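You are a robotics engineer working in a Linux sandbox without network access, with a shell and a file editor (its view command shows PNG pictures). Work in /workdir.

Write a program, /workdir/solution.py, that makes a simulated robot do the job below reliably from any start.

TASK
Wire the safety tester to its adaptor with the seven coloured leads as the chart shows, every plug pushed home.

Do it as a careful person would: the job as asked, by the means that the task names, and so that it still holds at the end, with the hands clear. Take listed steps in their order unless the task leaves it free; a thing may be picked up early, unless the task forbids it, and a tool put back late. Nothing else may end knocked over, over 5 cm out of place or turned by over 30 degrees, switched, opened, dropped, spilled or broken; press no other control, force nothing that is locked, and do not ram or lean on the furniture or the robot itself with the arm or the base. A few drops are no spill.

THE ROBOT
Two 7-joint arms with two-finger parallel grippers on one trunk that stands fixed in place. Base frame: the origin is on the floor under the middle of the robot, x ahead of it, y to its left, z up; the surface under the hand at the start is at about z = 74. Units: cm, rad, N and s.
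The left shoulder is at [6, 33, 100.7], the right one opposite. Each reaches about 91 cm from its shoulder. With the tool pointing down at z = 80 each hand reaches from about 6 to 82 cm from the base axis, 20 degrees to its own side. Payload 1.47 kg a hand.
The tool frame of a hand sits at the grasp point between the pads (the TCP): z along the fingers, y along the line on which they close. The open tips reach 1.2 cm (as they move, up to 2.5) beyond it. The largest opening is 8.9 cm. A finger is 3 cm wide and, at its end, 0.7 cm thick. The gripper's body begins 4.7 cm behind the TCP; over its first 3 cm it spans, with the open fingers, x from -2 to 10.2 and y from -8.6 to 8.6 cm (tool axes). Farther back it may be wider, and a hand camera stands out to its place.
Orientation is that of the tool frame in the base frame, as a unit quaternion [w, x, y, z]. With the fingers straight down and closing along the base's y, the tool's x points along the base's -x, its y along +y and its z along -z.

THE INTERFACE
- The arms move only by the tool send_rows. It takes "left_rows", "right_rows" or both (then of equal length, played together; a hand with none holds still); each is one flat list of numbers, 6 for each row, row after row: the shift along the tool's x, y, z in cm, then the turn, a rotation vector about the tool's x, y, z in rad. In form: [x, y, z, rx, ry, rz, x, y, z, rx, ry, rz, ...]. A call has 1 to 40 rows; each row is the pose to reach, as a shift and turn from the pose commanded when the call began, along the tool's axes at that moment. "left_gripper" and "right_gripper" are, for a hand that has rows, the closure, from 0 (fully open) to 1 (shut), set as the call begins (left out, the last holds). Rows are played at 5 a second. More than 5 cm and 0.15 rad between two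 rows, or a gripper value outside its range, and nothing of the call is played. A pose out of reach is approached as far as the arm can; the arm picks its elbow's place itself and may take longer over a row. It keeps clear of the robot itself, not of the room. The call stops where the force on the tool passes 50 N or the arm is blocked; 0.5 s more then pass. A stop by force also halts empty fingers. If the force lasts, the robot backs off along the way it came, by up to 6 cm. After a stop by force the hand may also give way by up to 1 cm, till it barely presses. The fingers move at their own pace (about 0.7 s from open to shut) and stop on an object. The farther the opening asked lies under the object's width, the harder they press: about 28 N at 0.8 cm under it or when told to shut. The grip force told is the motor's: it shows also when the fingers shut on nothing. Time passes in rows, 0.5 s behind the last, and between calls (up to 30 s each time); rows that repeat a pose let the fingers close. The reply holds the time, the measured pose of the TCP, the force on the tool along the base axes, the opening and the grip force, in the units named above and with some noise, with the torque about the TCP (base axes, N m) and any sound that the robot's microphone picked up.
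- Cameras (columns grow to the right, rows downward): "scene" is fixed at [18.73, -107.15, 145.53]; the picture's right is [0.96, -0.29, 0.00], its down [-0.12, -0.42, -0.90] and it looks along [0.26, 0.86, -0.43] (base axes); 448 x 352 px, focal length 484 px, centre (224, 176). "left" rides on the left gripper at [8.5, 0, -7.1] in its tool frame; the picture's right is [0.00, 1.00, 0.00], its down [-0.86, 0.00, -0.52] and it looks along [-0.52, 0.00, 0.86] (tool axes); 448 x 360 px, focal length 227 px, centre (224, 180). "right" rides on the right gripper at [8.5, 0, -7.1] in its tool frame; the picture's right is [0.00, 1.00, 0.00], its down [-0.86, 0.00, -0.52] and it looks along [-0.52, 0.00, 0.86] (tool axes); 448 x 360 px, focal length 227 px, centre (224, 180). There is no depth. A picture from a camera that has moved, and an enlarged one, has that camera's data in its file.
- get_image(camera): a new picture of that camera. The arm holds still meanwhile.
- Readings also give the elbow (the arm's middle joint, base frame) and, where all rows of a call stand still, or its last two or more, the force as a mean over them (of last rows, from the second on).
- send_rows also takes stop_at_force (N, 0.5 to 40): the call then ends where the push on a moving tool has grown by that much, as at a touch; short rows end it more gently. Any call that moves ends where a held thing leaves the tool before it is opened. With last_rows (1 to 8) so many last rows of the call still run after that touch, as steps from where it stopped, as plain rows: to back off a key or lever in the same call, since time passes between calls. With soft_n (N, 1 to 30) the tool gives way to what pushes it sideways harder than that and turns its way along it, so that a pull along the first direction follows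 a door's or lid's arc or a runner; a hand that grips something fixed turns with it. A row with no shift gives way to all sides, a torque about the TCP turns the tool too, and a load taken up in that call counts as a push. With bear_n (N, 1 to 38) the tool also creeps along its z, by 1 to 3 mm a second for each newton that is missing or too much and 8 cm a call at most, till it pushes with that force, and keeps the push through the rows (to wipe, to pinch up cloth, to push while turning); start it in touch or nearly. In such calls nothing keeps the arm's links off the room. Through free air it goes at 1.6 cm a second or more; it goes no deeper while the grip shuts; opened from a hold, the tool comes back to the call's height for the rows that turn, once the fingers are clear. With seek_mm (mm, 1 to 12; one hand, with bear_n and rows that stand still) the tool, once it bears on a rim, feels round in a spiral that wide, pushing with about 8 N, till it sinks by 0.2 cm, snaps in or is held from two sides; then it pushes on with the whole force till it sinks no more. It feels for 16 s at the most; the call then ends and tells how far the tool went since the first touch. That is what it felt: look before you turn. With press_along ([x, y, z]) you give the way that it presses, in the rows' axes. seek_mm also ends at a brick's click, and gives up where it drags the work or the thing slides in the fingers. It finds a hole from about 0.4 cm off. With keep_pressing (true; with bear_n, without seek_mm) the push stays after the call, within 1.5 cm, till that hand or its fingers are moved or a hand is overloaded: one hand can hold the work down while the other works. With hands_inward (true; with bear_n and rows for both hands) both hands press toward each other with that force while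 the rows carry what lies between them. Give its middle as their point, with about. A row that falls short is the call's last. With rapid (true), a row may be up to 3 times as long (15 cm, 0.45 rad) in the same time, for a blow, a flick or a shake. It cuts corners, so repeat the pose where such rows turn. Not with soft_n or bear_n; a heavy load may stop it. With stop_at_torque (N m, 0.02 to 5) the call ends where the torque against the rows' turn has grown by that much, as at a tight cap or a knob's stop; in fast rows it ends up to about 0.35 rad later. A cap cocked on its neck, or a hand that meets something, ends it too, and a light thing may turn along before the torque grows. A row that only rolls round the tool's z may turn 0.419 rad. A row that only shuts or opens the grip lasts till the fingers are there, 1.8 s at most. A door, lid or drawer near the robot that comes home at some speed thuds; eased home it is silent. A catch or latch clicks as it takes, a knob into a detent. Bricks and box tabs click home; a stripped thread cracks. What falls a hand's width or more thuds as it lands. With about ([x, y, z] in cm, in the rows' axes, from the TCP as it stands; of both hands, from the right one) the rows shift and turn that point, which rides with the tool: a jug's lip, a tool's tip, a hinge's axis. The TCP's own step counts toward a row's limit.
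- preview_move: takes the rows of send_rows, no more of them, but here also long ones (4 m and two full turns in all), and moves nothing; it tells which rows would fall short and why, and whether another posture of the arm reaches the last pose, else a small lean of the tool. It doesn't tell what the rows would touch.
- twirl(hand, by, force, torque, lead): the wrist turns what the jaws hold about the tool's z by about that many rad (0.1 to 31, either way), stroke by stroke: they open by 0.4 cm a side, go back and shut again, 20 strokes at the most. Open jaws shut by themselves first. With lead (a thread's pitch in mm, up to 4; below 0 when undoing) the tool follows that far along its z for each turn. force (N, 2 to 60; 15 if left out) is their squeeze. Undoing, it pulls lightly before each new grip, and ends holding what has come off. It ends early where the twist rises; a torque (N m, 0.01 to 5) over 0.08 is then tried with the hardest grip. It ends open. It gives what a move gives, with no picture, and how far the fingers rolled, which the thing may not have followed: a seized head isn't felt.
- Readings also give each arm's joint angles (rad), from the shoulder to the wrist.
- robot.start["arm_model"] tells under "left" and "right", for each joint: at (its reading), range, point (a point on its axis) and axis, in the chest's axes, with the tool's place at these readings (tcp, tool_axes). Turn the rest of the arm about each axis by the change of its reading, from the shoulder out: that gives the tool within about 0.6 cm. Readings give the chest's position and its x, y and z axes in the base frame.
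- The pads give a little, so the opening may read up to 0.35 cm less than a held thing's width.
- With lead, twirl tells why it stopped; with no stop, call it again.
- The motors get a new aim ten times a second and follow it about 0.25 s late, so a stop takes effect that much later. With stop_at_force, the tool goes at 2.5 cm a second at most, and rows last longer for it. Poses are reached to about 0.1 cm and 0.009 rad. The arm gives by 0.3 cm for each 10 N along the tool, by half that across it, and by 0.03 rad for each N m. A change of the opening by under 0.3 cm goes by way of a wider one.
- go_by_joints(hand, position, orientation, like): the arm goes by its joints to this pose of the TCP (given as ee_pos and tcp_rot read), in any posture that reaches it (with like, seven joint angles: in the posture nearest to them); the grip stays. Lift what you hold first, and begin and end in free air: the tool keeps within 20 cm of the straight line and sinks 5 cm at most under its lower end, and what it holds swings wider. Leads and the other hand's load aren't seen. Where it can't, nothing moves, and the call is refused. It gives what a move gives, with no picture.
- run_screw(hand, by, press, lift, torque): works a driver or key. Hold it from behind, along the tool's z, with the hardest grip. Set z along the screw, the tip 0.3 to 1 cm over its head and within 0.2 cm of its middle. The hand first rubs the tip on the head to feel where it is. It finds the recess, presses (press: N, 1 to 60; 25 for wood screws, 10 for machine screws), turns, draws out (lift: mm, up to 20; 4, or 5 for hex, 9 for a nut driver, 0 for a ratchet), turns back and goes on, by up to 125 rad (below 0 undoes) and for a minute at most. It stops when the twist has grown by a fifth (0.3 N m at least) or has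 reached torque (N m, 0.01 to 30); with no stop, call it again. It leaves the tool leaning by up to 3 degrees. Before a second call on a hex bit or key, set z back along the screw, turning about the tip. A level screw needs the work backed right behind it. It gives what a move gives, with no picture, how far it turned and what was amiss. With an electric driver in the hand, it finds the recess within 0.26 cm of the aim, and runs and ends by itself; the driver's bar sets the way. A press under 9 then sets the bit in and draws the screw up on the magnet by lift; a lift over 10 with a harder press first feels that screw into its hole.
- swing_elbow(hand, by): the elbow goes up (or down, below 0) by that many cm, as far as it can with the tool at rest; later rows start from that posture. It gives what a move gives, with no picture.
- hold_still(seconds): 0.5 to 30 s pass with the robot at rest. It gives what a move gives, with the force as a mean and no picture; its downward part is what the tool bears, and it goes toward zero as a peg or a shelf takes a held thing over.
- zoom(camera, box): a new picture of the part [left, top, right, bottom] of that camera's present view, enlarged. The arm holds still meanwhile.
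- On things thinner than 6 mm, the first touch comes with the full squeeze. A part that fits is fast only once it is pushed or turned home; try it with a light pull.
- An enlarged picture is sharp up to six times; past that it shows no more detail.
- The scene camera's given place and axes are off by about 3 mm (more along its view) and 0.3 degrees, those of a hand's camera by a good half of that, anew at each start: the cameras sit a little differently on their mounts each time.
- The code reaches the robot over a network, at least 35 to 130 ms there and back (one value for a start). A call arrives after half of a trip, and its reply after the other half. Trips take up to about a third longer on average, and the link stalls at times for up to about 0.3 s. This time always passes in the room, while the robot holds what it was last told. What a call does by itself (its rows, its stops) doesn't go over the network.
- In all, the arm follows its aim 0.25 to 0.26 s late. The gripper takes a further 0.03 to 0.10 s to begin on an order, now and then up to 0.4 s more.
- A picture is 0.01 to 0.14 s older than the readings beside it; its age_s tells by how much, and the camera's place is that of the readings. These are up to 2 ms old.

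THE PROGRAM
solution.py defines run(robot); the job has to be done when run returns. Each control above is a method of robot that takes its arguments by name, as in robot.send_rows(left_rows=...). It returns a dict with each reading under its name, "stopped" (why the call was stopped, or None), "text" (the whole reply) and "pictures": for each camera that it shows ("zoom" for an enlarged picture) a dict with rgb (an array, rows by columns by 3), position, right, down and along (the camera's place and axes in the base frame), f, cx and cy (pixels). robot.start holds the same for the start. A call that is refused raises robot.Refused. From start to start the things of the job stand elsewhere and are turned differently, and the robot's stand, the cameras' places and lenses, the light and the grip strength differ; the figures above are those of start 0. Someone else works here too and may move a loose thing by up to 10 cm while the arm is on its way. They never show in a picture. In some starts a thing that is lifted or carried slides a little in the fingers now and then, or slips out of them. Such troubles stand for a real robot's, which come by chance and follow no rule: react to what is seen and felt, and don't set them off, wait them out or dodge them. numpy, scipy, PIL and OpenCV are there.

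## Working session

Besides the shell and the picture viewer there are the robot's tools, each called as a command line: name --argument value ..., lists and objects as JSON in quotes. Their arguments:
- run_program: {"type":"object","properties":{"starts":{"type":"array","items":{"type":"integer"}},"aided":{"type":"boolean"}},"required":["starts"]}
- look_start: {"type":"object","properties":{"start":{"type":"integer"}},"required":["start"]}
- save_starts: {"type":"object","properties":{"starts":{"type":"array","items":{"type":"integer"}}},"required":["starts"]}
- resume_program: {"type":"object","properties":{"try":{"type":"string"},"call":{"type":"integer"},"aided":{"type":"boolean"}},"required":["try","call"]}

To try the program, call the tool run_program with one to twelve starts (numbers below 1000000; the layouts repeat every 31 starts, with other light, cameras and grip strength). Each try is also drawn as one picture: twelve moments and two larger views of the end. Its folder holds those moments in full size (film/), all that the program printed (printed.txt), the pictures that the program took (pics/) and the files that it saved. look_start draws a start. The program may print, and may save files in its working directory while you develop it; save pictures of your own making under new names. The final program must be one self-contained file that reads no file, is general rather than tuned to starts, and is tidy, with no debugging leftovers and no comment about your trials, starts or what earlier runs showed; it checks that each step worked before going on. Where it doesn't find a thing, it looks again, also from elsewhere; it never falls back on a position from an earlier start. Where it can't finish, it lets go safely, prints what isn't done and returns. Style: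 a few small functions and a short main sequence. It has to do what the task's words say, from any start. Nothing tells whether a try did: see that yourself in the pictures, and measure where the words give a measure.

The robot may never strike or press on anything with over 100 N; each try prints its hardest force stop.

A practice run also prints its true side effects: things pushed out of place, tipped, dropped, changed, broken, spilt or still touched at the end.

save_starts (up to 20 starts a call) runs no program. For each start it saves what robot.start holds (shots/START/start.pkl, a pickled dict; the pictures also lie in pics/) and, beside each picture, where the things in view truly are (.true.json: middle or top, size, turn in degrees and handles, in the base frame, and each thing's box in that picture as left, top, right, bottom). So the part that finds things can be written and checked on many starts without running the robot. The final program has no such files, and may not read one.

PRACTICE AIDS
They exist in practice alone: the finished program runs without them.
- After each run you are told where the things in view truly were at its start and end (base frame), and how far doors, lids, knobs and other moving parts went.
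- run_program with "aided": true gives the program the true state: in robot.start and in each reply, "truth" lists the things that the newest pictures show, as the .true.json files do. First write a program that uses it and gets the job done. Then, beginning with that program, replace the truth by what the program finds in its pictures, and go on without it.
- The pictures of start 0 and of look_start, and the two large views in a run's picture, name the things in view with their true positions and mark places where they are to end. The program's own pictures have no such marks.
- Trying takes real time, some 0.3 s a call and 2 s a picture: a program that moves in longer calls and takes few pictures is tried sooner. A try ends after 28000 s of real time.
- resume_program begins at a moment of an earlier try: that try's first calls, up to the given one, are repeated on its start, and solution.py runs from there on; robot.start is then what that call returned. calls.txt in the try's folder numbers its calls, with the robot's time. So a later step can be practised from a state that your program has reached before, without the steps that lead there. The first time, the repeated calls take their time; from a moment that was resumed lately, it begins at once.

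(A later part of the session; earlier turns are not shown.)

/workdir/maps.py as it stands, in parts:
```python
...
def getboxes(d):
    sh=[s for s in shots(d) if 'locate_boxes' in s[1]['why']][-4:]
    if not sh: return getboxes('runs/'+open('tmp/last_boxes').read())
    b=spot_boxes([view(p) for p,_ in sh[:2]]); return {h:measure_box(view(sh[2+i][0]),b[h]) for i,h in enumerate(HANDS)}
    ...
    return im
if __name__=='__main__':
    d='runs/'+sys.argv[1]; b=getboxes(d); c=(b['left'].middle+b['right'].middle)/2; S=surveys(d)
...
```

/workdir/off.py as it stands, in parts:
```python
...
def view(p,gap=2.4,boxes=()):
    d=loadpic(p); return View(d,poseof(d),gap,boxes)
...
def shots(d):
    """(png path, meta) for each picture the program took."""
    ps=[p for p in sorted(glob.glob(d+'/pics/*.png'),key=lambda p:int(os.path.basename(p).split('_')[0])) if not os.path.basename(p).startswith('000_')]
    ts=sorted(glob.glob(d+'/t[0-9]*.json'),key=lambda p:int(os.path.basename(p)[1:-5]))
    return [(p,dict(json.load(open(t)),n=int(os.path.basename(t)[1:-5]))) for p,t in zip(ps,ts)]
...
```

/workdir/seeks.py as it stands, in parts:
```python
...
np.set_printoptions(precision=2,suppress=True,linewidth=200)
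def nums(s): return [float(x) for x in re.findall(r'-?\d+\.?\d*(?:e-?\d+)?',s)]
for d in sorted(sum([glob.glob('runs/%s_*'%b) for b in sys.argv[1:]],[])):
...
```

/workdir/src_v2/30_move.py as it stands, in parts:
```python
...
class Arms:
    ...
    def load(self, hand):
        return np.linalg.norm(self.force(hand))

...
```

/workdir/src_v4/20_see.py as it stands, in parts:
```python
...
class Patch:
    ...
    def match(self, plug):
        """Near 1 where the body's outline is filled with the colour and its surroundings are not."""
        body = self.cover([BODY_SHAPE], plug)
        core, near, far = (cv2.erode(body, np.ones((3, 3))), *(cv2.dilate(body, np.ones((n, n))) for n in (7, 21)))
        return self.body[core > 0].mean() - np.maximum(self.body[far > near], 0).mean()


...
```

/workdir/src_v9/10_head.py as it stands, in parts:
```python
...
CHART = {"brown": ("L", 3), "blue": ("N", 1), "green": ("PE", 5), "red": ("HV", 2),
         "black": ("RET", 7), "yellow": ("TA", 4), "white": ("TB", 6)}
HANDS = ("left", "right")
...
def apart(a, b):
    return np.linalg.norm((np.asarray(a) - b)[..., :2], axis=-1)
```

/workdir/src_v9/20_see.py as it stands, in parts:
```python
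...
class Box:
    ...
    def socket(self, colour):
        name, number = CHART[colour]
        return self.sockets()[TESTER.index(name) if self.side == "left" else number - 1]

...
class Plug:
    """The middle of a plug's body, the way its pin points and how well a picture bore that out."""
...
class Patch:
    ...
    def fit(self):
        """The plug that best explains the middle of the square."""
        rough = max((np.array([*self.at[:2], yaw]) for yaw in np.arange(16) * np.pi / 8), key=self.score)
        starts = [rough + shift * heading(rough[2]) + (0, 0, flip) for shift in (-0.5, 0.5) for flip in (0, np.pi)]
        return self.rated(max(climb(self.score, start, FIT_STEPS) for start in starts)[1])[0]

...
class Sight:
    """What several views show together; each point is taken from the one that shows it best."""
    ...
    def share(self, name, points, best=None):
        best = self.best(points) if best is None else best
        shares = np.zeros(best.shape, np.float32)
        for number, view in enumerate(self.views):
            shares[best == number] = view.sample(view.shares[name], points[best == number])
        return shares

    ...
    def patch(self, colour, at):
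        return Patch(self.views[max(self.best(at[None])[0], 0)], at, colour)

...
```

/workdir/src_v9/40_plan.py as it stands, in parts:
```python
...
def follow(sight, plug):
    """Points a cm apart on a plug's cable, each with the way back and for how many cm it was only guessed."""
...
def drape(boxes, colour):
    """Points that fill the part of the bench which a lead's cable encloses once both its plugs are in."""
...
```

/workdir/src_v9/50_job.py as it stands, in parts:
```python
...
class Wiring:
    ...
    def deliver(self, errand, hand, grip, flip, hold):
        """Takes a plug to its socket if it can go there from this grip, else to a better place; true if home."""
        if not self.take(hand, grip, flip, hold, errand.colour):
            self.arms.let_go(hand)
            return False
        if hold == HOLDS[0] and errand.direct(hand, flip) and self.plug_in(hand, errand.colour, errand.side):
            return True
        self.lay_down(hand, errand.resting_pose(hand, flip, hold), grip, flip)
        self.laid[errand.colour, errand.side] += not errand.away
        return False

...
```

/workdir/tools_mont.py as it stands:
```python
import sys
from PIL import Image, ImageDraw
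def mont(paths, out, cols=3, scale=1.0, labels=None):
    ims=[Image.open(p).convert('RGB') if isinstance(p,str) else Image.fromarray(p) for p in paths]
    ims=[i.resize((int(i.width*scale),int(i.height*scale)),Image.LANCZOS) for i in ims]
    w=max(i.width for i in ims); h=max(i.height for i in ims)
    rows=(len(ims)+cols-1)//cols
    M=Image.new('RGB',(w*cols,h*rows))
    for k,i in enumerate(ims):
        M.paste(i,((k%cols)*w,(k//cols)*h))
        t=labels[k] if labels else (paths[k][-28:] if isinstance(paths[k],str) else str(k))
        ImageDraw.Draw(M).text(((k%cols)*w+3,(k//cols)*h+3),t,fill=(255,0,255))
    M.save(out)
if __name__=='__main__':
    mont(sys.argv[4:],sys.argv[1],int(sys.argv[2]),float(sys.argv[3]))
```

```bash
cd /workdir && for d in $(ls -d runs/02[5-9]_* runs/03*_* | sed 's/runs\///'); do [ -f runs/$d/log.txt ] && python3 brief.py $d 2>/dev/null | grep -E 'draw\[' | sed "s/^/$d /" ; done > tmp/draws.txt; grep -v 032_start108 tmp/draws.txt | wc -l; echo none; grep -v 032_start108 tmp/draws.txt | grep -c ' none'; echo e0; grep -v 032_start108 tmp/draws.txt | grep -c 'notow e0'; echo e1; grep -v 032_start108 tmp/draws.txt | grep -c 'notow e1'; echo tow;  grep -v 032_start108 tmp/draws.txt | grep -c ' tow('; cut -d' ' -f1 tmp/draws.txt | uniq -c | sort -rn | head -20; grep -E '^0(26|27|28|32)' tmp/draws.txt | grep -v 032_start108 | cut -c1-150
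```

```text
314
none
50
e0
81
e1
56
tow
127
     73 028_start115
     67 025_start66
     65 032_start108
     60 025_start63
     33 027_start92
     11 028_start107
      7 027_start95
      6 028_start104
      5 028_start114
      5 026_start63
      3 032_start118
      3 032_start107
      3 027_start94
      3 026_start77
      3 025_start64
      2 032_start119
      2 028_start110
      2 028_start109
      2 027_start99
      2 026_start90
026_start63 0/14 bla>L (61,20 -0.1) for bro nohand draw[8] g0.19 tow(49,21)
026_start63 2/43 bla>R (60,15 -0.2) for bro nohand draw[8] g0.26 tow(52,16)
026_start63 4/73 whi>L (61,8 -0.0) for bro nohand draw[8] g0.27 tow(53,8)
026_start63 6/103 whi>R (60,3 0.1) for bro nohand draw[8] g0.28 tow(52,3)
026_start63 8/134 bro>L (60,-5 -0.2) nohand draw[8] g0.27 tow(52,-3)
026_start77 22/396 MEND bla>R (74,10 -3.0) nohand draw[0] none
026_start77 23/407 bla>R (75,10 -3.1) nohand draw[0] none
026_start77 24/417 FAR bla>R (55,-10 -0.3) r draw[8] g0.30 touch@435(draw_out) tow(47,-7)
026_start78 10/185 red>L (58,-35 0.3) nohand draw[8] g0.28 tow(49,-39)
026_start78 11/200 red>L (56,-36 0.2) nohand draw[8] g0.28 tow(47,-38)
026_start80 2/46 bla>R (68,24 0.2) for bro nohand draw[8] g0.29 tow(60,22)
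026_start80 9/163 whi>R (57,4 0.6) for red l T draw[8] g0.33 tow(41,18)
026_start87 5/89 whi>R (60,6 -0.3) for bro nohand draw[8] tow(53,9)
026_start90 2/37 gre>L (58,17 -0.3) for bro l draw[8] g0.33 tow(45,20)
026_start90 5/84 whi>R (65,4 0.1) for bro nohand draw[8] g0.25 tow(57,3)
027_start100 16/273 whi>R (31,-8 -1.1) r draw[8] g0.31 tow(27,4)
027_start102 2/49 gre>R (61,17 -0.8) for bro nohand draw[8] g0.32 tow(52,19)
027_start91 23/432 FAR red>L (42,7 0.4) l draw[8] tow(33,-6)
027_start92 4/78 yel>R (57,-25 0.4) for bro nohand draw[8] g0.29 tow(50,-28)
027_start92 8/132 yel>L (56,-20 0.3) for bro r draw[8] g0.30 tow(45,-21)
027_start92 14/244 red>R (63,-1 0.6) nohand draw[8] notow e0.0
027_start92 15/258 red>R (63,-1 0.6) nohand draw[8] notow e0.0
027_start92 16/272 red>R (63,-1 0.5) nohand draw[8] notow e0.0
027_start92 17/286 FAR red>R (50,-0 0.4) r draw[8] notow e0.0
027_start92 18/307 FAR red>R (50,-0 0.2) r draw[8] touch@323(close_on) g2.46 notow e1.0
027_start92 19/330 FAR red>R (50,0 1.2) l draw[8] touch@345(close_on) g0.28 touch@348(draw_out) tow(40,-7)
027_start92 20/355 red>R (58,-2 2.3) nohand T draw[0] none
027_start92 21/360 red>R (58,-2 2.2) nohand T draw[0] none
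027_start92 22/365 red>R (58,-2 2.3) nohand T draw[0] none
027_start92 23/370 red>R (58,-2 2.2) nohand T draw[0] none
027_start92 24/375 red>R (58,-2 2.2) nohand T draw[0] none
027_start92 25/380 red>R (58,-2 2.2) nohand T draw[0] none
027_start92 26/385 FAR red>R (47,-3 1.4) l T draw[8] notow e0.0
027_start92 27/404 FAR red>R (47,-3 1.4) l T draw[8] notow e0.0
027_start92 28/423 FAR red>R (47,-3 1.3) l T draw[8] notow e0.0
027_start92 29/442 FAR red>R (47,-3 1.4) l T draw[8] notow e0.0 MEND
027_start92 30/462 FAR red>R (47,-3 1.5) l T draw[8] notow e0.0
027_start92 31/481 FAR red>R (47,-3 1.4) l T draw[8] notow e0.0
027_start92 44/721 red>R (58,-2 -0.2) nohand T draw[8] touch@726(close_on) g2.40 notow e1.0
027_start92 45/733 red>R (59,-2 -0.4) nohand T draw[8] touch@743(close_on) g0.28 touch@746(draw_out) tow(39,-9)
027_start92 46/753 red>R (58,-2 2.2) nohand T draw[0] none
027_start92 47/758 FAR red>R (40,-8 -2.2) r T draw[8] g0.31 touch@775(draw_out) tow(45,-13)
027_start92 50/797 red>R (48,-10 0.7) l T draw[8] touch@802(close_on) g0.30 touch@805(draw_out) tow(45,-13)
027_start92 51/812 red>R (59,-3 -0.6) nohand T draw[8] touch@817(close_on) g0.33 touch@820(draw_out) tow(55,-2)
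027_start92 52/827 FAR red>R (44,-12 -2.8) r T draw[8] touch@842(close_on) g2.41 notow e1.0
027_start92 53/849 red>R (59,-2 0.1) nohand T draw[8] touch@854(close_on) g0.45 touch@857(draw_out) tow(55,-2)
027_start92 54/864 red>R (59,-1 0.1) nohand T draw[8] touch@869(close_on) g0.21 touch@872(draw_out) tow(43,-15)
027_start92 55/879 red>R (59,-2 2.9) nohand T draw[0] none
027_start92 57/891 red>R (46,-12 -2.4) r T draw[8] touch@896(close_on) g2.42 notow e1.0
027_start92 58/903 FAR red>R (44,-12 -2.5) r T draw[8] notow e0.0
027_start92 59/922 FAR red>R (44,-12 -2.5) r T draw[8] g0.28 touch@940(draw_out) tow(51,3) touch@942(let_go) HOOK
027_start94 0/13 bla>L (60,20 -0.1) for bro nohand draw[8] g0.12 tow(48,21)
027_start94 3/57 whi>L (60,8 0.0) for bro nohand draw[8] g0.31 tow(52,8)
027_start94 5/88 whi>R (60,3 -0.0) for bro nohand draw[8] g0.34 tow(52,3)
027_start95 10/170 yel>L (52,-26 -1.3) r draw[8] g0.24 tow(38,-0)
027_start95 26/462 FAR gre>L (59,5 1.0) nohand T draw[8] notow e0.0
027_start95 27/481 FAR gre>L (59,5 1.0) nohand T draw[8] notow e0.0
027_start95 28/500 FAR gre>L (59,5 1.0) nohand T draw[8] g0.35 touch@518(draw_out) tow(56,-3) MEND
027_start95 29/526 FAR gre>L (59,5 1.0) nohand T draw[8] touch@540(close_on) g0.09 notow e1.0
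027_start95 30/549 FAR gre>L (59,5 1.0) nohand T draw[8] g0.20 touch@565(draw_out) tow(54,-12)
027_start95 33/586 gre>L (53,-2 0.3) l T draw[8] touch@591(close_on) g0.21 touch@594(draw_out) tow(40,0) touch@596(let_go) HOOK
027_start99 4/79 yel>R (59,-22 0.4) for bro nohand draw[7] g0.27 tow(52,-29)
027_start99 5/94 yel>R (57,-24 0.7) for bro nohand draw[8] g0.28 tow(51,-30)
028_start104 4/75 whi>L (59,19 0.0) for bro nohand draw[8] g0.29 tow(51,19)
028_start104 6/106 whi>R (59,13 0.0) for bro nohand draw[8] g0.25 tow(51,13)
028_start104 21/373 bla>R (70,30 0.3) nr nohand draw[6] touch@383(close_on) g0.27 tow(53,28)
028_start104 22/392 bla>R (63,30 0.5) nr nohand draw[8] g0.27 tow(56,26)
028_start104 23/405 bla>R (60,27 0.6) nr nohand draw[8] g0.26 tow(53,23)
028_start104 25/435 bla>L (62,29 0.8) nohand draw[8] g0.16 tow(44,27)
028_start107 2/45 whi>L (69,25 3.1) for bro nohand draw[0] none
028_start107 3/50 whi>L (60,19 -0.0) for bro nohand draw[8] g0.29 tow(52,19)
028_start107 5/81 whi>R (60,14 0.0) for bro nohand draw[8] g0.27 tow(52,14)
028_start107 27/460 bla>R (58,27 -0.3) nr nohand draw[8] touch@465(close_on) g0.27 tow(47,31)
028_start107 36/614 FAR bla>L (38,17 1.7) nr l draw[8] notow e0.0
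028_start107 38/660 FAR bla>L (34,23 1.9) nr l draw[8] notow e0.0
028_start107 40/705 FAR bla>L (34,19 1.9) nr l draw[8] g0.17 tow(55,24)
028_start107 42/760 FAR bla>L (46,24 2.9) nr l T draw[8] none
028_start107 44/804 FAR bla>L (42,37 1.9) nr l T draw[8] notow e0.0 MEND
028_start107 45/824 bla>L (50,13 -2.6) for blu l T draw[8] touch@828(close_on) g0.22 tow(56,36)
028_start107 50/921 FAR bla>L (39,35 1.6) l T draw[8] g0.21 tow(56,17)
028_start108 30/575 bla>R (52,-13 -0.2) r T draw[8] touch@580(close_on) g0.28 tow(40,-14)
028_start109 10/187 red>L (58,-35 0.3) nohand draw[8] g0.28 tow(49,-39)
028_start109 11/202 red>L (55,-36 0.2) nohand draw[8] g0.30 tow(45,-38)
028_start110 2/36 gre>L (65,16 -0.4) for bro l draw[8] g0.27 tow(57,27)
028_start110 29/482 bla>R (53,-7 -0.9) r T draw[8] touch@486(close_on) g0.24 touch@489(draw_out) tow(41,-9)
028_start111 10/177 whi>R (55,5 0.8) for red l T draw[8] g0.25 tow(40,15)
028_start113 11/207 red>R (56,-35 -0.7) nohand draw[8] g0.69 tow(51,-30)
028_start114 2/47 whi>L (54,8 -3.0) for bro nohand draw[0] none
028_start114 3/52 whi>L (54,8 -2.9) for bro nohand draw[0] none
028_start114 4/57 whi>L (54,8 -3.0) for bro nohand draw[0] none
028_start114 14/218 whi>R (54,8 -0.2) nr nohand draw[8] g0.20 tow(41,11)
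028_start114 27/436 gre>L (42,24 1.1) l HIND5726 hold0.0 draw[8] g0.25 tow(33,17)
028_start115 14/310 FAR bro>R (59,-34 0.6) rf draw[8] g0.01 notow e1.0
028_start115 15/334 FAR bro>R (60,-35 0.4) rf draw[8] g0.01 notow e1.0
028_start115 16/358 FAR bro>R (59,-34 0.6) rf draw[8] notow e0.0
028_start115 17/377 FAR bro>R (60,-35 0.3) rf draw[8] g0.01 notow e1.0
028_start115 18/400 FAR bro>R (59,-34 0.6) rf draw[8] g0.01 notow e1.0
028_start115 19/424 FAR bro>R (59,-34 0.6) rf draw[8] notow e0.0
028_start115 20/443 FAR bro>R (59,-34 0.6) rf draw[8] g0.01 notow e1.0
028_start115 21/466 FAR bro>R (59,-34 0.6) rf draw[8] g0.01 notow e1.0
028_start115 22/490 MEND FAR bro>R (60,-35 0.2) rf draw[8] g0.01 notow e1.0
028_start115 23/513 MEND FAR bro>R (59,-34 0.6) rf draw[8] g0.01 notow e1.0
028_start115 24/536 FAR bro>R (60,-35 0.2) rf draw[8] g0.01 notow e1.0
028_start115 25/560 FAR bro>R (60,-35 0.2) rf draw[8] g0.01 notow e1.0
028_start115 26/582 FAR bro>R (60,-35 0.2) rf draw[8] g0.01 notow e1.0
028_start115 27/604 FAR bro>R (60,-35 0.1) r draw[8] g0.01 notow e1.0 MEND
028_start115 28/627 FAR bro>R (60,-35 0.2) rf draw[8] g0.01 notow e1.0 MEND
028_start115 29/651 FAR bro>R (60,-35 0.2) rf draw[8] g0.01 notow e1.0
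028_start115 30/673 FAR bro>R (60,-35 0.2) rf draw[8] notow e0.0
028_start115 31/692 FAR bro>R (60,-35 0.2) rf draw[8] notow e0.0
028_start115 32/711 FAR yel>L (65,-2 0.5) nohand draw[8] g0.01 notow e1.0
028_start115 33/733 FAR yel>L (65,-2 0.5) nohand draw[8] g0.26 touch@749(draw_out) tow(48,-15)
028_start115 34/756 FAR yel>L (65,-3 0.5) nohand draw[8] g0.29 touch@773(draw_out) tow(49,-17)
028_start115 35/780 FAR yel>L (66,-3 0.5) nohand draw[8] g0.01 notow e1.0
028_start115 36/804 FAR yel>L (66,-2 0.7) nohand draw[8] g0.01 notow e1.0
028_start115 37/827 FAR yel>L (66,-3 0.5) nohand draw[8] g0.30 touch@844(draw_out) tow(49,-21) MEND
028_start115 38/852 FAR yel>L (65,-3 0.7) nohand draw[8] g0.01 notow e1.0
028_start115 39/874 FAR yel>L (65,-3 0.7) nohand draw[8] g0.01 notow e1.0
028_start115 40/896 FAR yel>L (65,-3 0.7) nohand draw[8] g0.01 notow e1.0
028_start115 41/918 FAR yel>L (65,-3 0.7) nohand draw[8] g0.01 notow e1.0
028_start115 42/941 FAR yel>L (65,-3 0.7) nohand draw[8] g0.01 notow e1.0
028_start115 43/963 FAR yel>L (65,-3 0.6) nohand draw[8] g0.21 touch@980(draw_out) tow(63,-4)
028_start115 44/987 FAR yel>L (65,-3 0.7) l draw[8] touch@1002(close_on) g0.29 touch@1004(draw_out) tow(47,-12) touch@1006(let_go) HOOK
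028_start115 45/1013 FAR yel>L (65,-3 0.9) nohand draw[8] touch@1028(close_on) g0.29 touch@1031(draw_out) tow(57,-8)
028_start115 46/1038 FAR yel>L (64,-3 0.7) l draw[8] touch@1053(close_on) g0.29 touch@1056(draw_out) tow(47,-15)
028_start115 47/1063 FAR yel>L (65,-3 0.9) nohand draw[8] g0.01 notow e1.0
028_start115 48/1085 FAR yel>L (65,-3 0.8) l draw[8] g0.27 touch@1103(draw_out) tow(48,-14) MEND
028_start115 49/1111 FAR yel>L (65,-3 0.6) nohand draw[8] g0.27 touch@1128(draw_out) tow(48,-20)
028_start115 50/1135 FAR whi>L (53,-10 -2.5) r T draw[8] g0.01 notow e1.0
028_start115 51/1157 FAR whi>L (53,-10 -2.6) r T draw[8] g0.01 notow e1.0
028_start115 52/1181 FAR whi>L (53,-11 -2.3) r T draw[8] g0.01 notow e1.0
028_start115 53/1205 FAR whi>L (53,-10 -2.5) r T draw[8] g0.29 touch@1223(draw_out) tow(61,-4)
028_start115 54/1230 FAR whi>L (57,-10 -0.3) r T draw[8] notow e0.0
028_start115 55/1249 FAR whi>L (57,-10 -0.2) r T draw[8] notow e0.0
028_start115 56/1268 FAR whi>L (57,-10 -0.2) r T draw[8] notow e0.0 MEND
028_start115 57/1288 FAR whi>L (57,-10 -0.3) r T draw[8] notow e0.0
028_start115 58/1307 FAR whi>L (57,-11 -0.5) r T draw[8] notow e0.0
028_start115 59/1326 FAR whi>L (57,-10 -0.3) r T draw[8] notow e0.0
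028_start115 60/1345 FAR whi>L (57,-11 -0.5) r T draw[8] notow e0.0
028_start115 61/1364 FAR whi>L (57,-11 -0.5) r T draw[8] notow e0.0
028_start115 62/1383 FAR whi>L (57,-11 -0.4) r T draw[8] notow e0.0
028_start115 63/1402 FAR whi>L (57,-11 -0.4) r T draw[8] notow e0.0
028_start115 64/1421 FAR whi>L (57,-10 -0.3) r T draw[8] notow e0.0
028_start115 65/1440 FAR whi>L (57,-11 -0.5) r T draw[8] notow e0.0
028_start115 66/1459 FAR whi>L (57,-10 -0.3) r T draw[8] notow e0.0
028_start115 71/1535 gre>R (49,-4 -0.7) r draw[8] g0.01 notow e1.0
028_start115 72/1548 FAR gre>R (50,-4 -0.3) r draw[8] none
028_start115 73/1563 FAR gre>R (50,-4 -0.3) r draw[8] none
028_start115 74/1578 FAR gre>R (50,-4 -0.3) r draw[8] none
028_start115 75/1593 FAR gre>R (50,-4 -0.3) r draw[8] none
028_start115 76/1608 FAR gre>R (50,-4 -0.3) r draw[8] none
028_start115 77/1623 FAR gre>R (50,-4 -0.3) r draw[8] none
028_start115 80/1664 gre>R (49,-4 -0.7) r draw[8] g0.01 notow e1.0
028_start115 81/1678 FAR gre>R (50,-4 -0.3) r draw[8] none
028_start115 82/1693 FAR gre>R (50,-4 -0.4) r draw[8] none
028_start115 83/1708 FAR gre>R (50,-4 -0.3) r draw[8] none
028_start115 84/1723 FAR gre>R (50,-4 -0.3) r draw[8] none
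028_start115 85/1738 FAR gre>R (50,-4 -0.3) r draw[8] none
028_start115 86/1753 FAR gre>R (50,-4 -0.3) r draw[8] none
028_start115 89/1794 red>L (56,-30 0.5) rf draw[8] g0.01 notow e1.0
028_start115 90/1807 MEND FAR red>L (57,-30 0.6) rf draw[8] g0.01 notow e1.0
028_start115 92/1854 FAR red>L (57,-30 0.6) rf draw[8] g0.01 notow e1.0 MEND
028_start115 94/1901 FAR red>L (57,-30 0.5) rf draw[8] g0.01 notow e1.0
028_start115 95/1924 FAR red>R (58,-35 0.5) nr rf draw[8] g0.01 notow e1.0
028_start115 98/1973 red>L (56,-30 0.5) rf draw[8] g0.01 notow e1.0
032_start107 2/50 whi>L (60,19 -0.1) for bro nohand draw[8] g0.28 tow(51,20)
032_start107 4/82 whi>R (60,14 0.0) for bro nohand draw[8] g0.26 tow(52,14)
032_start107 22/412 bla>R (58,27 -0.5) nr nohand draw[8] g0.26 tow(48,32)
032_start117 11/209 gre>R (64,29 0.1) nr nohand draw[8] g0.31 tow(56,28)
032_start118 5/96 whi>R (60,6 -0.3) for bro nohand draw[8] tow(53,9)
032_start118 6/109 whi>R (56,8 -0.2) for bro l HIND3310 hold0.0 draw[8] g0.22 tow(48,11)
032_start118 19/348 blu>L (62,-22 -0.2) nr nohand draw[8] g0.26 tow(53,-21)
032_start119 10/189 red>L (52,-30 0.5) nohand draw[8] g0.28 tow(46,-34)
032_start119 13/240 red>R (55,-33 -1.1) nohand draw[8] g0.27 tow(50,-25)
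032_start120 0/13 gre>L (65,25 -0.2) for bro nohand draw[8] g0.30 tow(56,25)
032_start121 3/63 whi>R (65,3 0.1) for bro nohand draw[8] g0.29 tow(57,3)
```

```bash
cd /workdir && python3 brief.py 027_start92 10 70 | cut -c1-150 | grep -v 'draw\[' ; python3 maps.py 027_start92 11,12,13,14,20,44,47,57,60
```

```text
10/166 bro>R (56,-13 -0.5) r HOME
11/185 yel>L (50,-21 0.1) r HOME
12/203 yel>R (54,-31 -0.0) r HOME
13/221 red>L (49,-27 -1.2) r noseek(-0.8,0.3,0.1) touch@237(press) HOME
32/500 whi>R (48,11 0.8) nr l lay(39,-17 -0.7)
33/517 whi>L (43,18 1.6) l HOME
34/536 whi>R (40,-18 -0.8) r HOME
35/555 gre>R (52,13 1.3) nr l lay(38,-16 -0.7)
36/572 gre>L (51,19 1.2) l HOME MEND
37/591 gre>R (39,-18 -0.5) r noseek(-0.2,-0.2,0.1) HOME
38/614 bla>R (61,21 0.3) nr l lay(37,-2 -0.4)
39/631 bla>L (60,26 0.4) l HOME
40/649 bla>R (38,-3 -1.1) r HOME
41/668 blu>L (57,-39 0.7) nr rf lay(38,-13 4.4)
42/684 blu>R (60,-43 -0.1) r HOME
43/702 blu>L (39,-12 1.5) l HOME
48/783 red>R (48,-11 0.6) r T movedNone
49/790 red>R (48,-10 0.7) l T movedNone
56/884 red>R (46,-12 -2.4) r T movedNone
60/949 red>R (55,1 -1.3) r T HIND2200 hold0.0 lay(39,-4 -1.3)
61/966 red>R (40,-3 -0.7) r T HOME touch@985(press) P touch@994(press) P touch@1000(close_on) touch@1002(press) P P P touch@1028(press) P touch@1036(p
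62
```

View /workdir/tmp/a.png

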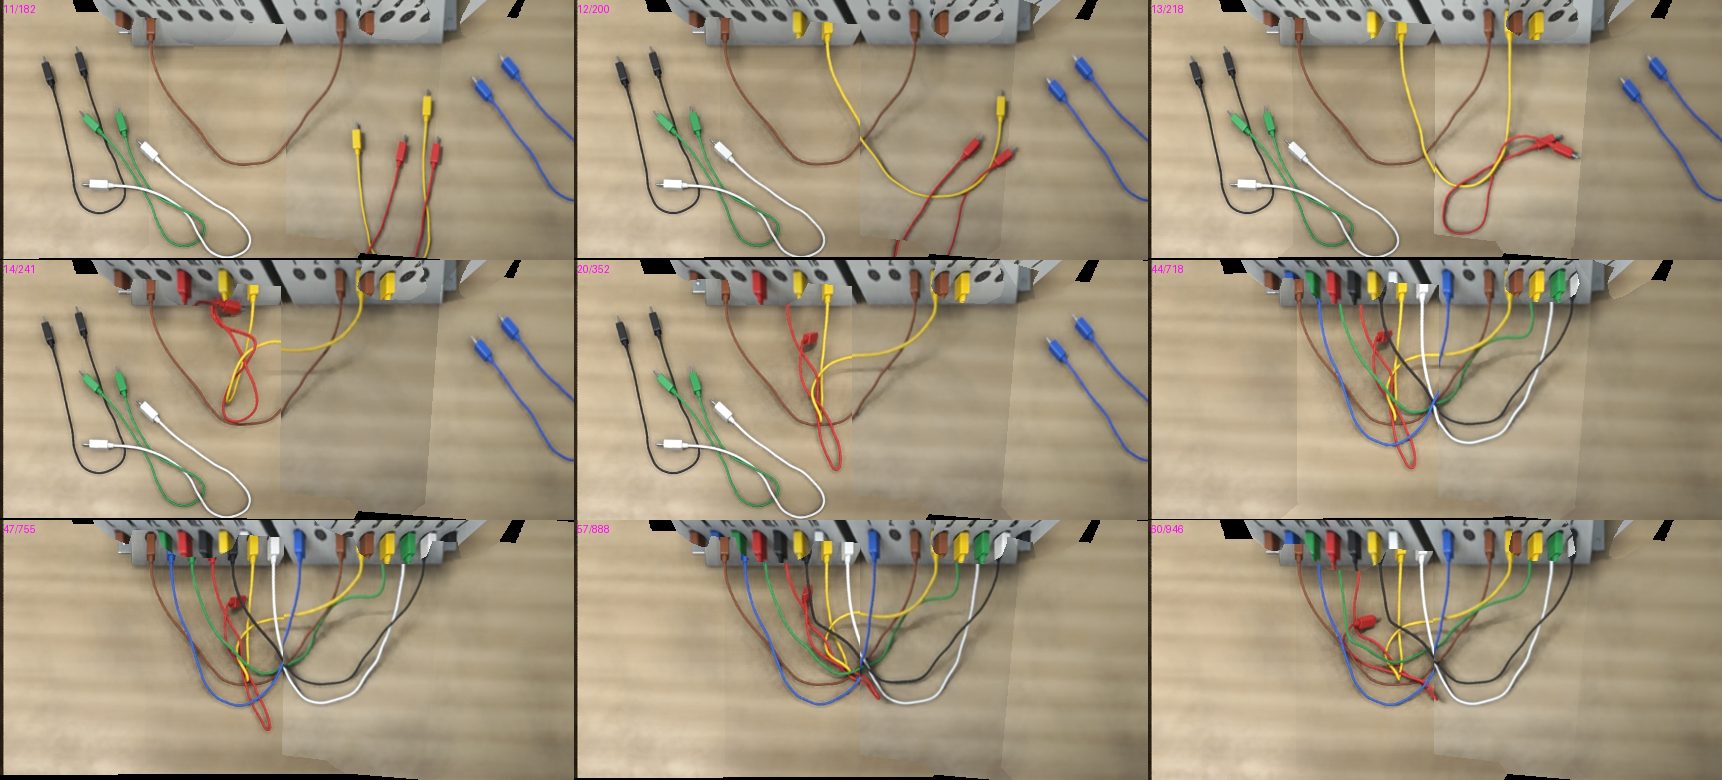

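```bash
cd /workdir && cat > tmp/cross.py <<'E'
import sys,re,pickle,itertools
from off import *
from maps import getboxes
from multiprocessing import Pool
FULL={c[:3]:c for c in CHART}
def nums(s): return [float(x) for x in re.findall(r'-?\d+\.?\d*(?:e-?\d+)?',s)]
def parse(d):
    steps=[];n=0
    for l in open(d+'/log.txt'):
        if re.match(r'\d+ ',l): n=int(l.split()[0]); continue
        w=l.split()
        if len(w)<2: continue
        if w[1]=='loose':
            steps.append(dict(n=n,plugs=[Plug(FULL[c],(float(x),float(y),74.6),float(a),1) for c,x,y,a in re.findall(r'(\w+)\((-?\d+),(-?\d+) (-?[\d.]+) m',l)],act=None,colour=None))
        elif w[1]=='advance':
            v=nums(l[l.index('['):]); steps[-1].update(colour=w[2],side=w[3],at=v[:3],yaw=v[3],forc=w[w.index('for')+1])
        elif w[1]=='seated': steps[-1]['act']='home'
        elif w[1]=='lay_down': steps[-1]['act']='lay'; steps[-1]['to']=nums(l)[:2]
    return steps
def one(d):
    cv2.setNumThreads(1)
    try: b=getboxes(d)
    except Exception as e: return []
    sh=dict((m['n'],p) for p,m in shots(d)); steps=parse(d)[:45]; out=[]
    x,y,_=(b['left'].middle+b['right'].middle)/2
    for k,(s,t) in enumerate(zip(steps,steps[1:])):
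        if s['act'] and s['forc']==s['colour'] and any(p.colour!=s['colour'] for p in s['plugs']):
            vs=[view(sh[i],2.4,b.values()) for i in range(s['n']-3,s['n']+1)]
            S=Sight(vs,(x-46,y-60),(x+16,y+56))
            plug=Plug(s['colour'],s['at'],s['yaw'],1)
            line=np.array([(*a,g) for a,_,g in itertools.islice(follow(S,plug),34)])
            fine=np.vstack([np.linspace(a,c,10,endpoint=False) for a,c in zip(line[:-1,:3],line[1:,:3])])
            on={c:S.share(c,fine) for c in CHART}
            others=[]
            for p in s['plugs']:
                if p.colour==s['colour']: continue
                q=S.patch(p.colour,p.at).fit()
                if apart(q.at,p.at)>1.5: q=p
                tail=np.array([(*a,g) for a,_,g in itertools.islice(follow(S,q),18)])
                nxt=[apart(r.at,p.at) for r in t['plugs'] if r.colour==p.colour]
                others.append(dict(colour=p.colour,at=q.at,yaw=q.yaw,tail=tail,moved=min(nxt,default=99),nn=len(nxt)))
            out.append(dict(run=d,k=k,colour=s['colour'],side=s['side'],act=s['act'],to=s.get('to'),at=np.array(s['at']),line=line,on=on,others=others,sockets=[b[h].socket(s['colour']) for h in HANDS],drape=drape(b,s['colour'])))
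        if s['act']=='home': b[s['side']].filled.add(s['colour'])
    return out
if __name__=='__main__':
    ds=[d for d in sorted(glob.glob('runs/02[5678]_*')+glob.glob('runs/032_*')) if os.path.exists(d+'/log.txt')]
    with Pool(2) as p: R=sum(p.map(one,ds,1),[])
    pickle.dump(R,open('tmp/cross.pkl','wb')); print(len(R))
E
export OMP_NUM_THREADS=1 OPENBLAS_NUM_THREADS=1; time PYTHONPATH=.:$PYTHONPATH python3 tmp/cross.py
```

```text
1026
real	5m56.437s
user	11m28.305s
sys	0m2.998s
```

```bash
cd /workdir && cat > tmp/cross2.py <<'E'
import pickle
from off import *
R=pickle.load(open('tmp/cross.pkl','rb'))
rows=[]
for r in R:
    L=r['line']; L=L[L[:,3]<3][:,:3]
    if len(L)<3: L=r['line'][:3,:3]
    for o in r['others']:
        T=o['tail']; T=np.vstack([o['at'],T[T[:,3]<3][:,:3]])
        D=np.linalg.norm(L[:,None,:2]-T[None,:,:2],axis=-1); i,j=np.unravel_index(D.argmin(),D.shape)
        top=r['on'][o['colour']][:10*len(L)]; ntop=(top>.6).sum()
        pts=np.vstack([L[:26,:2],r['at'][:2],r['drape']] if r['act']=='home' else [L[:26,:2],r['at'][:2],r['to']]).astype(np.float32)
        ins=cv2.pointPolygonTest(cv2.convexHull(pts),tuple(map(float,o['at'][:2])),True)
        near=D[:,0].min()
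        rows.append(dict(run=r['run'][5:],k=r['k'],c=r['colour'],o=o['colour'],act=r['act'],d=D.min(),i=i,j=j,ntop=ntop,ins=ins,near=near,moved=o['moved'],nn=o['nn']))
mv=lambda x:x['moved']>5
print(len(rows),sum(map(mv,rows)))
for act in('home','lay'):
    X=[x for x in rows if x['act']==act]
    print(act,len(X),sum(map(mv,X)))
    for name,f in dict(ins0=lambda x:x['ins']>0,ins2=lambda x:x['ins']>-2,cross=lambda x:x['d']<.8,crosstop=lambda x:x['d']<.8 and x['ntop']>1,crosstop10=lambda x:x['d']<.8 and x['ntop']>1 and x['j']<11,top=lambda x:x['ntop']>1,instop=lambda x:x['ins']>-2 and x['ntop']>1,near3=lambda x:x['near']<3,near6top=lambda x:x['near']<6 and x['ntop']>1).items():
        Y=[x for x in X if f(x)]; print('  ',name,len(Y),'steps',len({(x['run'],x['k']) for x in Y}),'moved',sum(map(mv,Y)))
for x in rows:
    if x['moved']>8: print(x['run'],x['k'],x['c'],x['act'],x['o'],'d%.1f i%d j%d top%d ins%.1f near%.1f moved%.0f nn%d'%(x['d'],x['i'],x['j'],x['ntop'],x['ins'],x['near'],x['moved'],x['nn']))
E
PYTHONPATH=.:$PYTHONPATH python3 tmp/cross2.py
```

```text
6641 50
home 4932 34
   ins0 104 steps 80 moved 5
   ins2 158 steps 122 moved 8
   cross 366 steps 263 moved 18
   crosstop 156 steps 121 moved 17
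   crosstop10 84 steps 69 moved 10
   top 249 steps 125 moved 28
   instop 49 steps 38 moved 7
   near3 95 steps 78 moved 9
   near6top 67 steps 49 moved 9
lay 1709 16
   ins0 45 steps 36 moved 2
   ins2 67 steps 51 moved 2
   cross 132 steps 92 moved 6
   crosstop 57 steps 45 moved 5
   crosstop10 31 steps 24 moved 3
   top 92 steps 49 moved 11
   instop 33 steps 25 moved 2
   near3 52 steps 42 moved 3
   near6top 41 steps 29 moved 3
025_start63 18 black lay green d1.6 i33 j18 top2 ins-11.5 near14.8 moved13 nn2
025_start63 18 black lay green d0.5 i0 j10 top2 ins-8.9 near12.1 moved11 nn2
025_start64 23 black lay green d1.7 i7 j18 top7 ins-10.4 near13.5 moved9 nn2
025_start66 20 yellow home brown d0.4 i1 j7 top2 ins-7.9 near8.4 moved18 nn1
026_start63 18 black lay green d1.7 i33 j18 top0 ins-12.2 near15.5 moved15 nn2
026_start63 18 black lay green d0.7 i0 j12 top0 ins-10.2 near13.3 moved12 nn2
026_start63 22 black home green d0.3 i13 j16 top13 ins-10.2 near10.5 moved11 nn2
027_start94 21 black home green d10.7 i0 j18 top0 ins-18.6 near30.6 moved10 nn2
027_start94 21 black home green d15.3 i3 j18 top0 ins-24.4 near34.6 moved15 nn2
027_start95 20 black lay green d0.5 i6 j18 top10 ins-12.3 near15.2 moved11 nn2
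027_start95 20 black lay green d4.3 i0 j10 top10 ins-10.0 near13.3 moved9 nn2
028_start107 15 white lay green d0.5 i26 j10 top14 ins1.6 near1.3 moved99 nn0
028_start107 15 white lay green d0.2 i13 j4 top14 ins1.1 near0.7 moved99 nn0
028_start107 15 white lay black d1.0 i0 j4 top0 ins-5.5 near6.4 moved99 nn0
028_start107 15 white lay black d6.6 i0 j4 top0 ins-6.0 near8.9 moved99 nn0
028_start107 20 white home black d15.2 i23 j4 top0 ins-16.0 near16.1 moved99 nn0
028_start107 20 white home black d18.9 i23 j4 top0 ins-19.9 near20.1 moved99 nn0
032_start3 6 brown home yellow d6.0 i12 j18 top10 ins-9.8 near20.0 moved9 nn2
```

```bash
cd /workdir && cat >> tmp/cross2.py <<'E'
print('----')
from collections import Counter
cnt=Counter((x['run'],x['k'],x['o']) for x in rows)
for x in rows:
    if (x['moved']>4.4 or x['nn']<cnt[x['run'],x['k'],x['o']] and x['moved']>2) and x['moved']<=8: print(x['run'],x['k'],x['c'],x['act'],x['o'],'d%.1f i%d j%d top%d ins%.1f near%.1f moved%.0f nn%d'%(x['d'],x['i'],x['j'],x['ntop'],x['ins'],x['near'],x['moved'],x['nn']), 'LOST' if x['nn']<cnt[x['run'],x['k'],x['o']] else '')
E
PYTHONPATH=.:$PYTHONPATH python3 tmp/cross2.py | sed -n '/----/,$p'; for d in $(ls -d runs/02[5-9]_* runs/03*_* | sed 's/runs\///'); do [ -f runs/$d/log.txt ] && python3 brief.py $d 2>/dev/null | grep -E ' T | FAR ' | head -1 | cut -c1-100| sed "s/^/$d /" ; done
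```

```text
----
025_start63 36 green lay black d2.8 i15 j0 top5 ins-2.7 near2.8 moved7 nn1 
025_start64 23 black lay green d3.7 i0 j11 top7 ins-10.6 near13.9 moved8 nn2 
025_start64 25 black home green d0.3 i17 j13 top22 ins-10.6 near10.6 moved8 nn2 
025_start65 6 brown home yellow d5.3 i12 j18 top14 ins-9.6 near20.0 moved7 nn2 
025_start68 18 red home blue d0.4 i0 j13 top5 ins-12.4 near15.0 moved5 nn2 
025_start68 18 red home blue d4.4 i7 j18 top5 ins-14.5 near16.3 moved7 nn2 
025_start68 19 red home blue d0.4 i24 j18 top4 ins-20.2 near20.5 moved6 nn2 
025_start71 12 white home green d0.4 i20 j14 top4 ins-11.3 near11.4 moved5 nn2 
025_start71 12 white home green d7.5 i18 j18 top4 ins-23.2 near23.2 moved7 nn2 
025_start72 7 brown home white d0.4 i15 j6 top4 ins1.8 near1.9 moved7 nn2 
026_start63 22 black home green d0.6 i0 j11 top13 ins6.6 near5.4 moved6 nn2 
026_start65 6 brown home yellow d0.6 i15 j18 top12 ins-8.9 near17.9 moved5 nn2 
026_start77 8 brown home white d0.0 i11 j6 top12 ins-1.3 near1.3 moved6 nn2 
026_start77 14 white lay black d0.5 i0 j2 top0 ins0.7 near4.5 moved4 nn1 LOST
026_start77 20 green home black d0.2 i21 j4 top5 ins-3.1 near3.3 moved4 nn1 LOST
026_start78 12 red home blue d0.3 i23 j4 top4 ins0.2 near2.9 moved4 nn2 
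026_start79 20 green home black d0.2 i18 j4 top4 ins-0.8 near0.9 moved6 nn2 
026_start80 8 brown home white d0.1 i22 j2 top4 ins-2.3 near2.3 moved7 nn2 
026_start83 15 white home green d7.5 i16 j18 top6 ins-19.6 near19.8 moved6 nn2 
026_start83 15 white home black d10.2 i17 j6 top0 ins-13.3 near13.3 moved5 nn2 
027_start102 12 white home green d0.1 i20 j14 top4 ins-11.4 near11.6 moved5 nn2 
027_start102 12 white home green d7.4 i18 j18 top4 ins-23.1 near23.1 moved7 nn2 
027_start93 13 green lay blue d40.6 i4 j18 top0 ins-45.4 near57.8 moved5 nn1 LOST
027_start94 19 black lay green d1.5 i33 j18 top15 ins-6.0 near9.3 moved6 nn2 
027_start94 19 black lay green d0.4 i4 j11 top15 ins-6.3 near8.7 moved8 nn2 
027_start95 22 black home green d0.3 i16 j10 top18 ins-7.7 near7.7 moved6 nn2 
027_start96 6 brown home yellow d6.2 i12 j18 top11 ins-9.7 near20.2 moved7 nn2 
027_start99 18 red home blue d4.5 i7 j18 top4 ins-14.6 near16.3 moved7 nn2 
027_start99 18 red home blue d0.4 i0 j13 top4 ins-12.5 near15.0 moved5 nn2 
027_start99 19 red home blue d0.8 i24 j18 top4 ins-20.7 near21.0 moved6 nn2 
028_start103 7 brown home white d0.6 i16 j7 top4 ins1.3 near1.3 moved6 nn2 
028_start108 9 brown lay white d0.2 i9 j4 top13 ins-0.9 near1.2 moved5 nn2 
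028_start109 12 red home blue d0.4 i23 j4 top5 ins-0.1 near2.6 moved5 nn2 
028_start109 18 green lay black d1.6 i33 j4 top0 ins-2.1 near3.4 moved5 nn1 LOST
028_start110 24 green home black d0.3 i14 j5 top1 ins1.4 near1.5 moved5 nn2 
028_start111 8 brown home white d0.4 i16 j8 top4 ins-2.7 near2.7 moved6 nn2 
028_start113 12 red home blue d7.4 i7 j18 top6 ins-12.8 near15.3 moved5 nn2 
028_start114 25 white home green d14.9 i3 j18 top0 ins-28.4 near33.1 moved6 nn2 
032_start108 8 brown home white d0.0 i6 j1 top10 ins-1.3 near1.3 moved4 nn2 
032_start108 23 green home black d0.8 i14 j1 top2 ins1.7 near1.7 moved7 nn1 LOST
032_start114 15 white home green d7.4 i16 j18 top5 ins-19.6 near19.9 moved6 nn2 
025_start63 27/444 FAR bla>R (43,-3 0.4) r draw[8] notow e1.0
025_start64 27/469 gre>R (40,-15 -0.4) r T noseek(-0.1,-0.2,0.3) touch@479(insert) HOME
025_start66 12/185 FAR bro>R (55,-7 1.2) l draw[8] notow e1.0
025_start71 13/238 gre>R (54,8 0.6) nr l T lay(38,-16 -0.7)
025_start72 8/144 whi>R (50,13 0.2) for yel l T touch@152(carry) touch@153(carry) lay(44,20 0.8)FAILED
026_start63 19/323 gre>R (49,2 0.7) for bla l T lay(42,5 1.1)
026_start65 9/167 yel>L (49,24 0.6) l T HOME
026_start77 24/417 FAR bla>R (55,-10 -0.3) r draw[8] g0.30 touch@435(draw_out) tow(47,-7)
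026_start78 13/232 blu>L (49,-24 0.6) for red rf T lay(50,-37 2.9)
026_start79 21/376 bla>L (56,23 0.2) l T touch@386(carry) lay(54,23 0.2)FAILED
026_start80 9/163 whi>R (57,4 0.6) for red l T draw[8] g0.33 tow(41,18)
027_start102 13/239 gre>R (55,9 0.5) nr l T lay(38,-14 -0.7)
027_start91 23/432 FAR red>L (42,7 0.4) l draw[8] tow(33,-6)
027_start92 17/286 FAR red>R (50,-0 0.4) r draw[8] notow e0.0
027_start94 23/405 gre>R (48,-25 -0.6) r T HOME
027_start95 24/418 gre>R (40,-15 -0.1) r T g1.68 HOME
028_start103 8/142 whi>R (50,14 0.2) for yel l T lay(44,20 0.7)
028_start107 35/587 FAR bla>R (54,28 -0.4) nr lf lay(39,8 1.8)
028_start108 27/526 bla>L (48,12 0.6) r T HOME
028_start109 13/235 blu>L (49,-24 0.8) for red rf T lay(51,-38 3.0)
028_start110 25/423 bla>L (55,24 0.5) l T lay(55,15 -0.1)
028_start111 9/162 whi>R (55,6 0.8) for red l T g1.34 touch@170(take)
028_start114 15/233 whi>R (51,9 -0.2) nr l T touch@243(carry) lay(50,9 -0.2)FAILED
028_start115 13/230 whi>L (50,-9 -0.0) r T STOP@236(>take>close_on>ask) g0.01 g0.01 PRESS(yellow left 0.01) THUD@
032_start108 30/540 FAR bla>R (53,-13 -0.4) r draw[8] none
032_start117 6/122 bro>L (49,5 -0.0) l T HOME
```

```bash
cd /workdir && python3 brief.py 032_start108 0 21 | cut -c1-130; python3 maps.py 032_start108 0 24
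```

```text
0/14 gre>L (60,7 -0.2) for bro l lay(57,17 0.4)
1/32 gre>R (59,2 -0.2) for bro l lay(56,12 0.4)
2/50 whi>L (60,-5 0.2) for bro r lay(44,14 0.7)
3/68 whi>R (60,-9 0.3) for bro r lay(49,1 0.4)
4/85 yel>R (62,-30 0.1) for bro r lay(57,-39 -0.6)
5/102 yel>L (61,-25 0.1) for bro r lay(57,-33 -0.5)
6/120 bro>L (61,-15 -0.5) r lay(56,4 0.4)
7/138 bro>R (59,-19 -0.5) r HOME
8/157 bro>L (58,4 0.5) l HOME
9/176 yel>L (58,-34 -0.6) r HOME
10/195 yel>R (58,-40 -1.1) r HOME
11/214 red>L (52,-31 0.2) rf lay(43,-19 3.1)
12/232 red>L (44,-19 0.2) r HOME
13/249 red>R (54,-36 -1.3) r HOME
14/266 whi>R (54,5 2.1) nr l lay(43,-13 -0.7) MEND
15/286 whi>L (46,15 1.3) l lay(52,16 0.7)
16/303 whi>L (53,17 1.2) l lay(59,8 0.5)
17/321 whi>L (61,9 0.5) r HOME
18/340 whi>R (43,-13 -0.7) r g1.59
19/354 whi>R (44,-13 -0.7) r g1.64 HOME
20/373 gre>R (58,12 0.4) nr l lay(43,-10 -0.7) touch@384(set_down)
100
```

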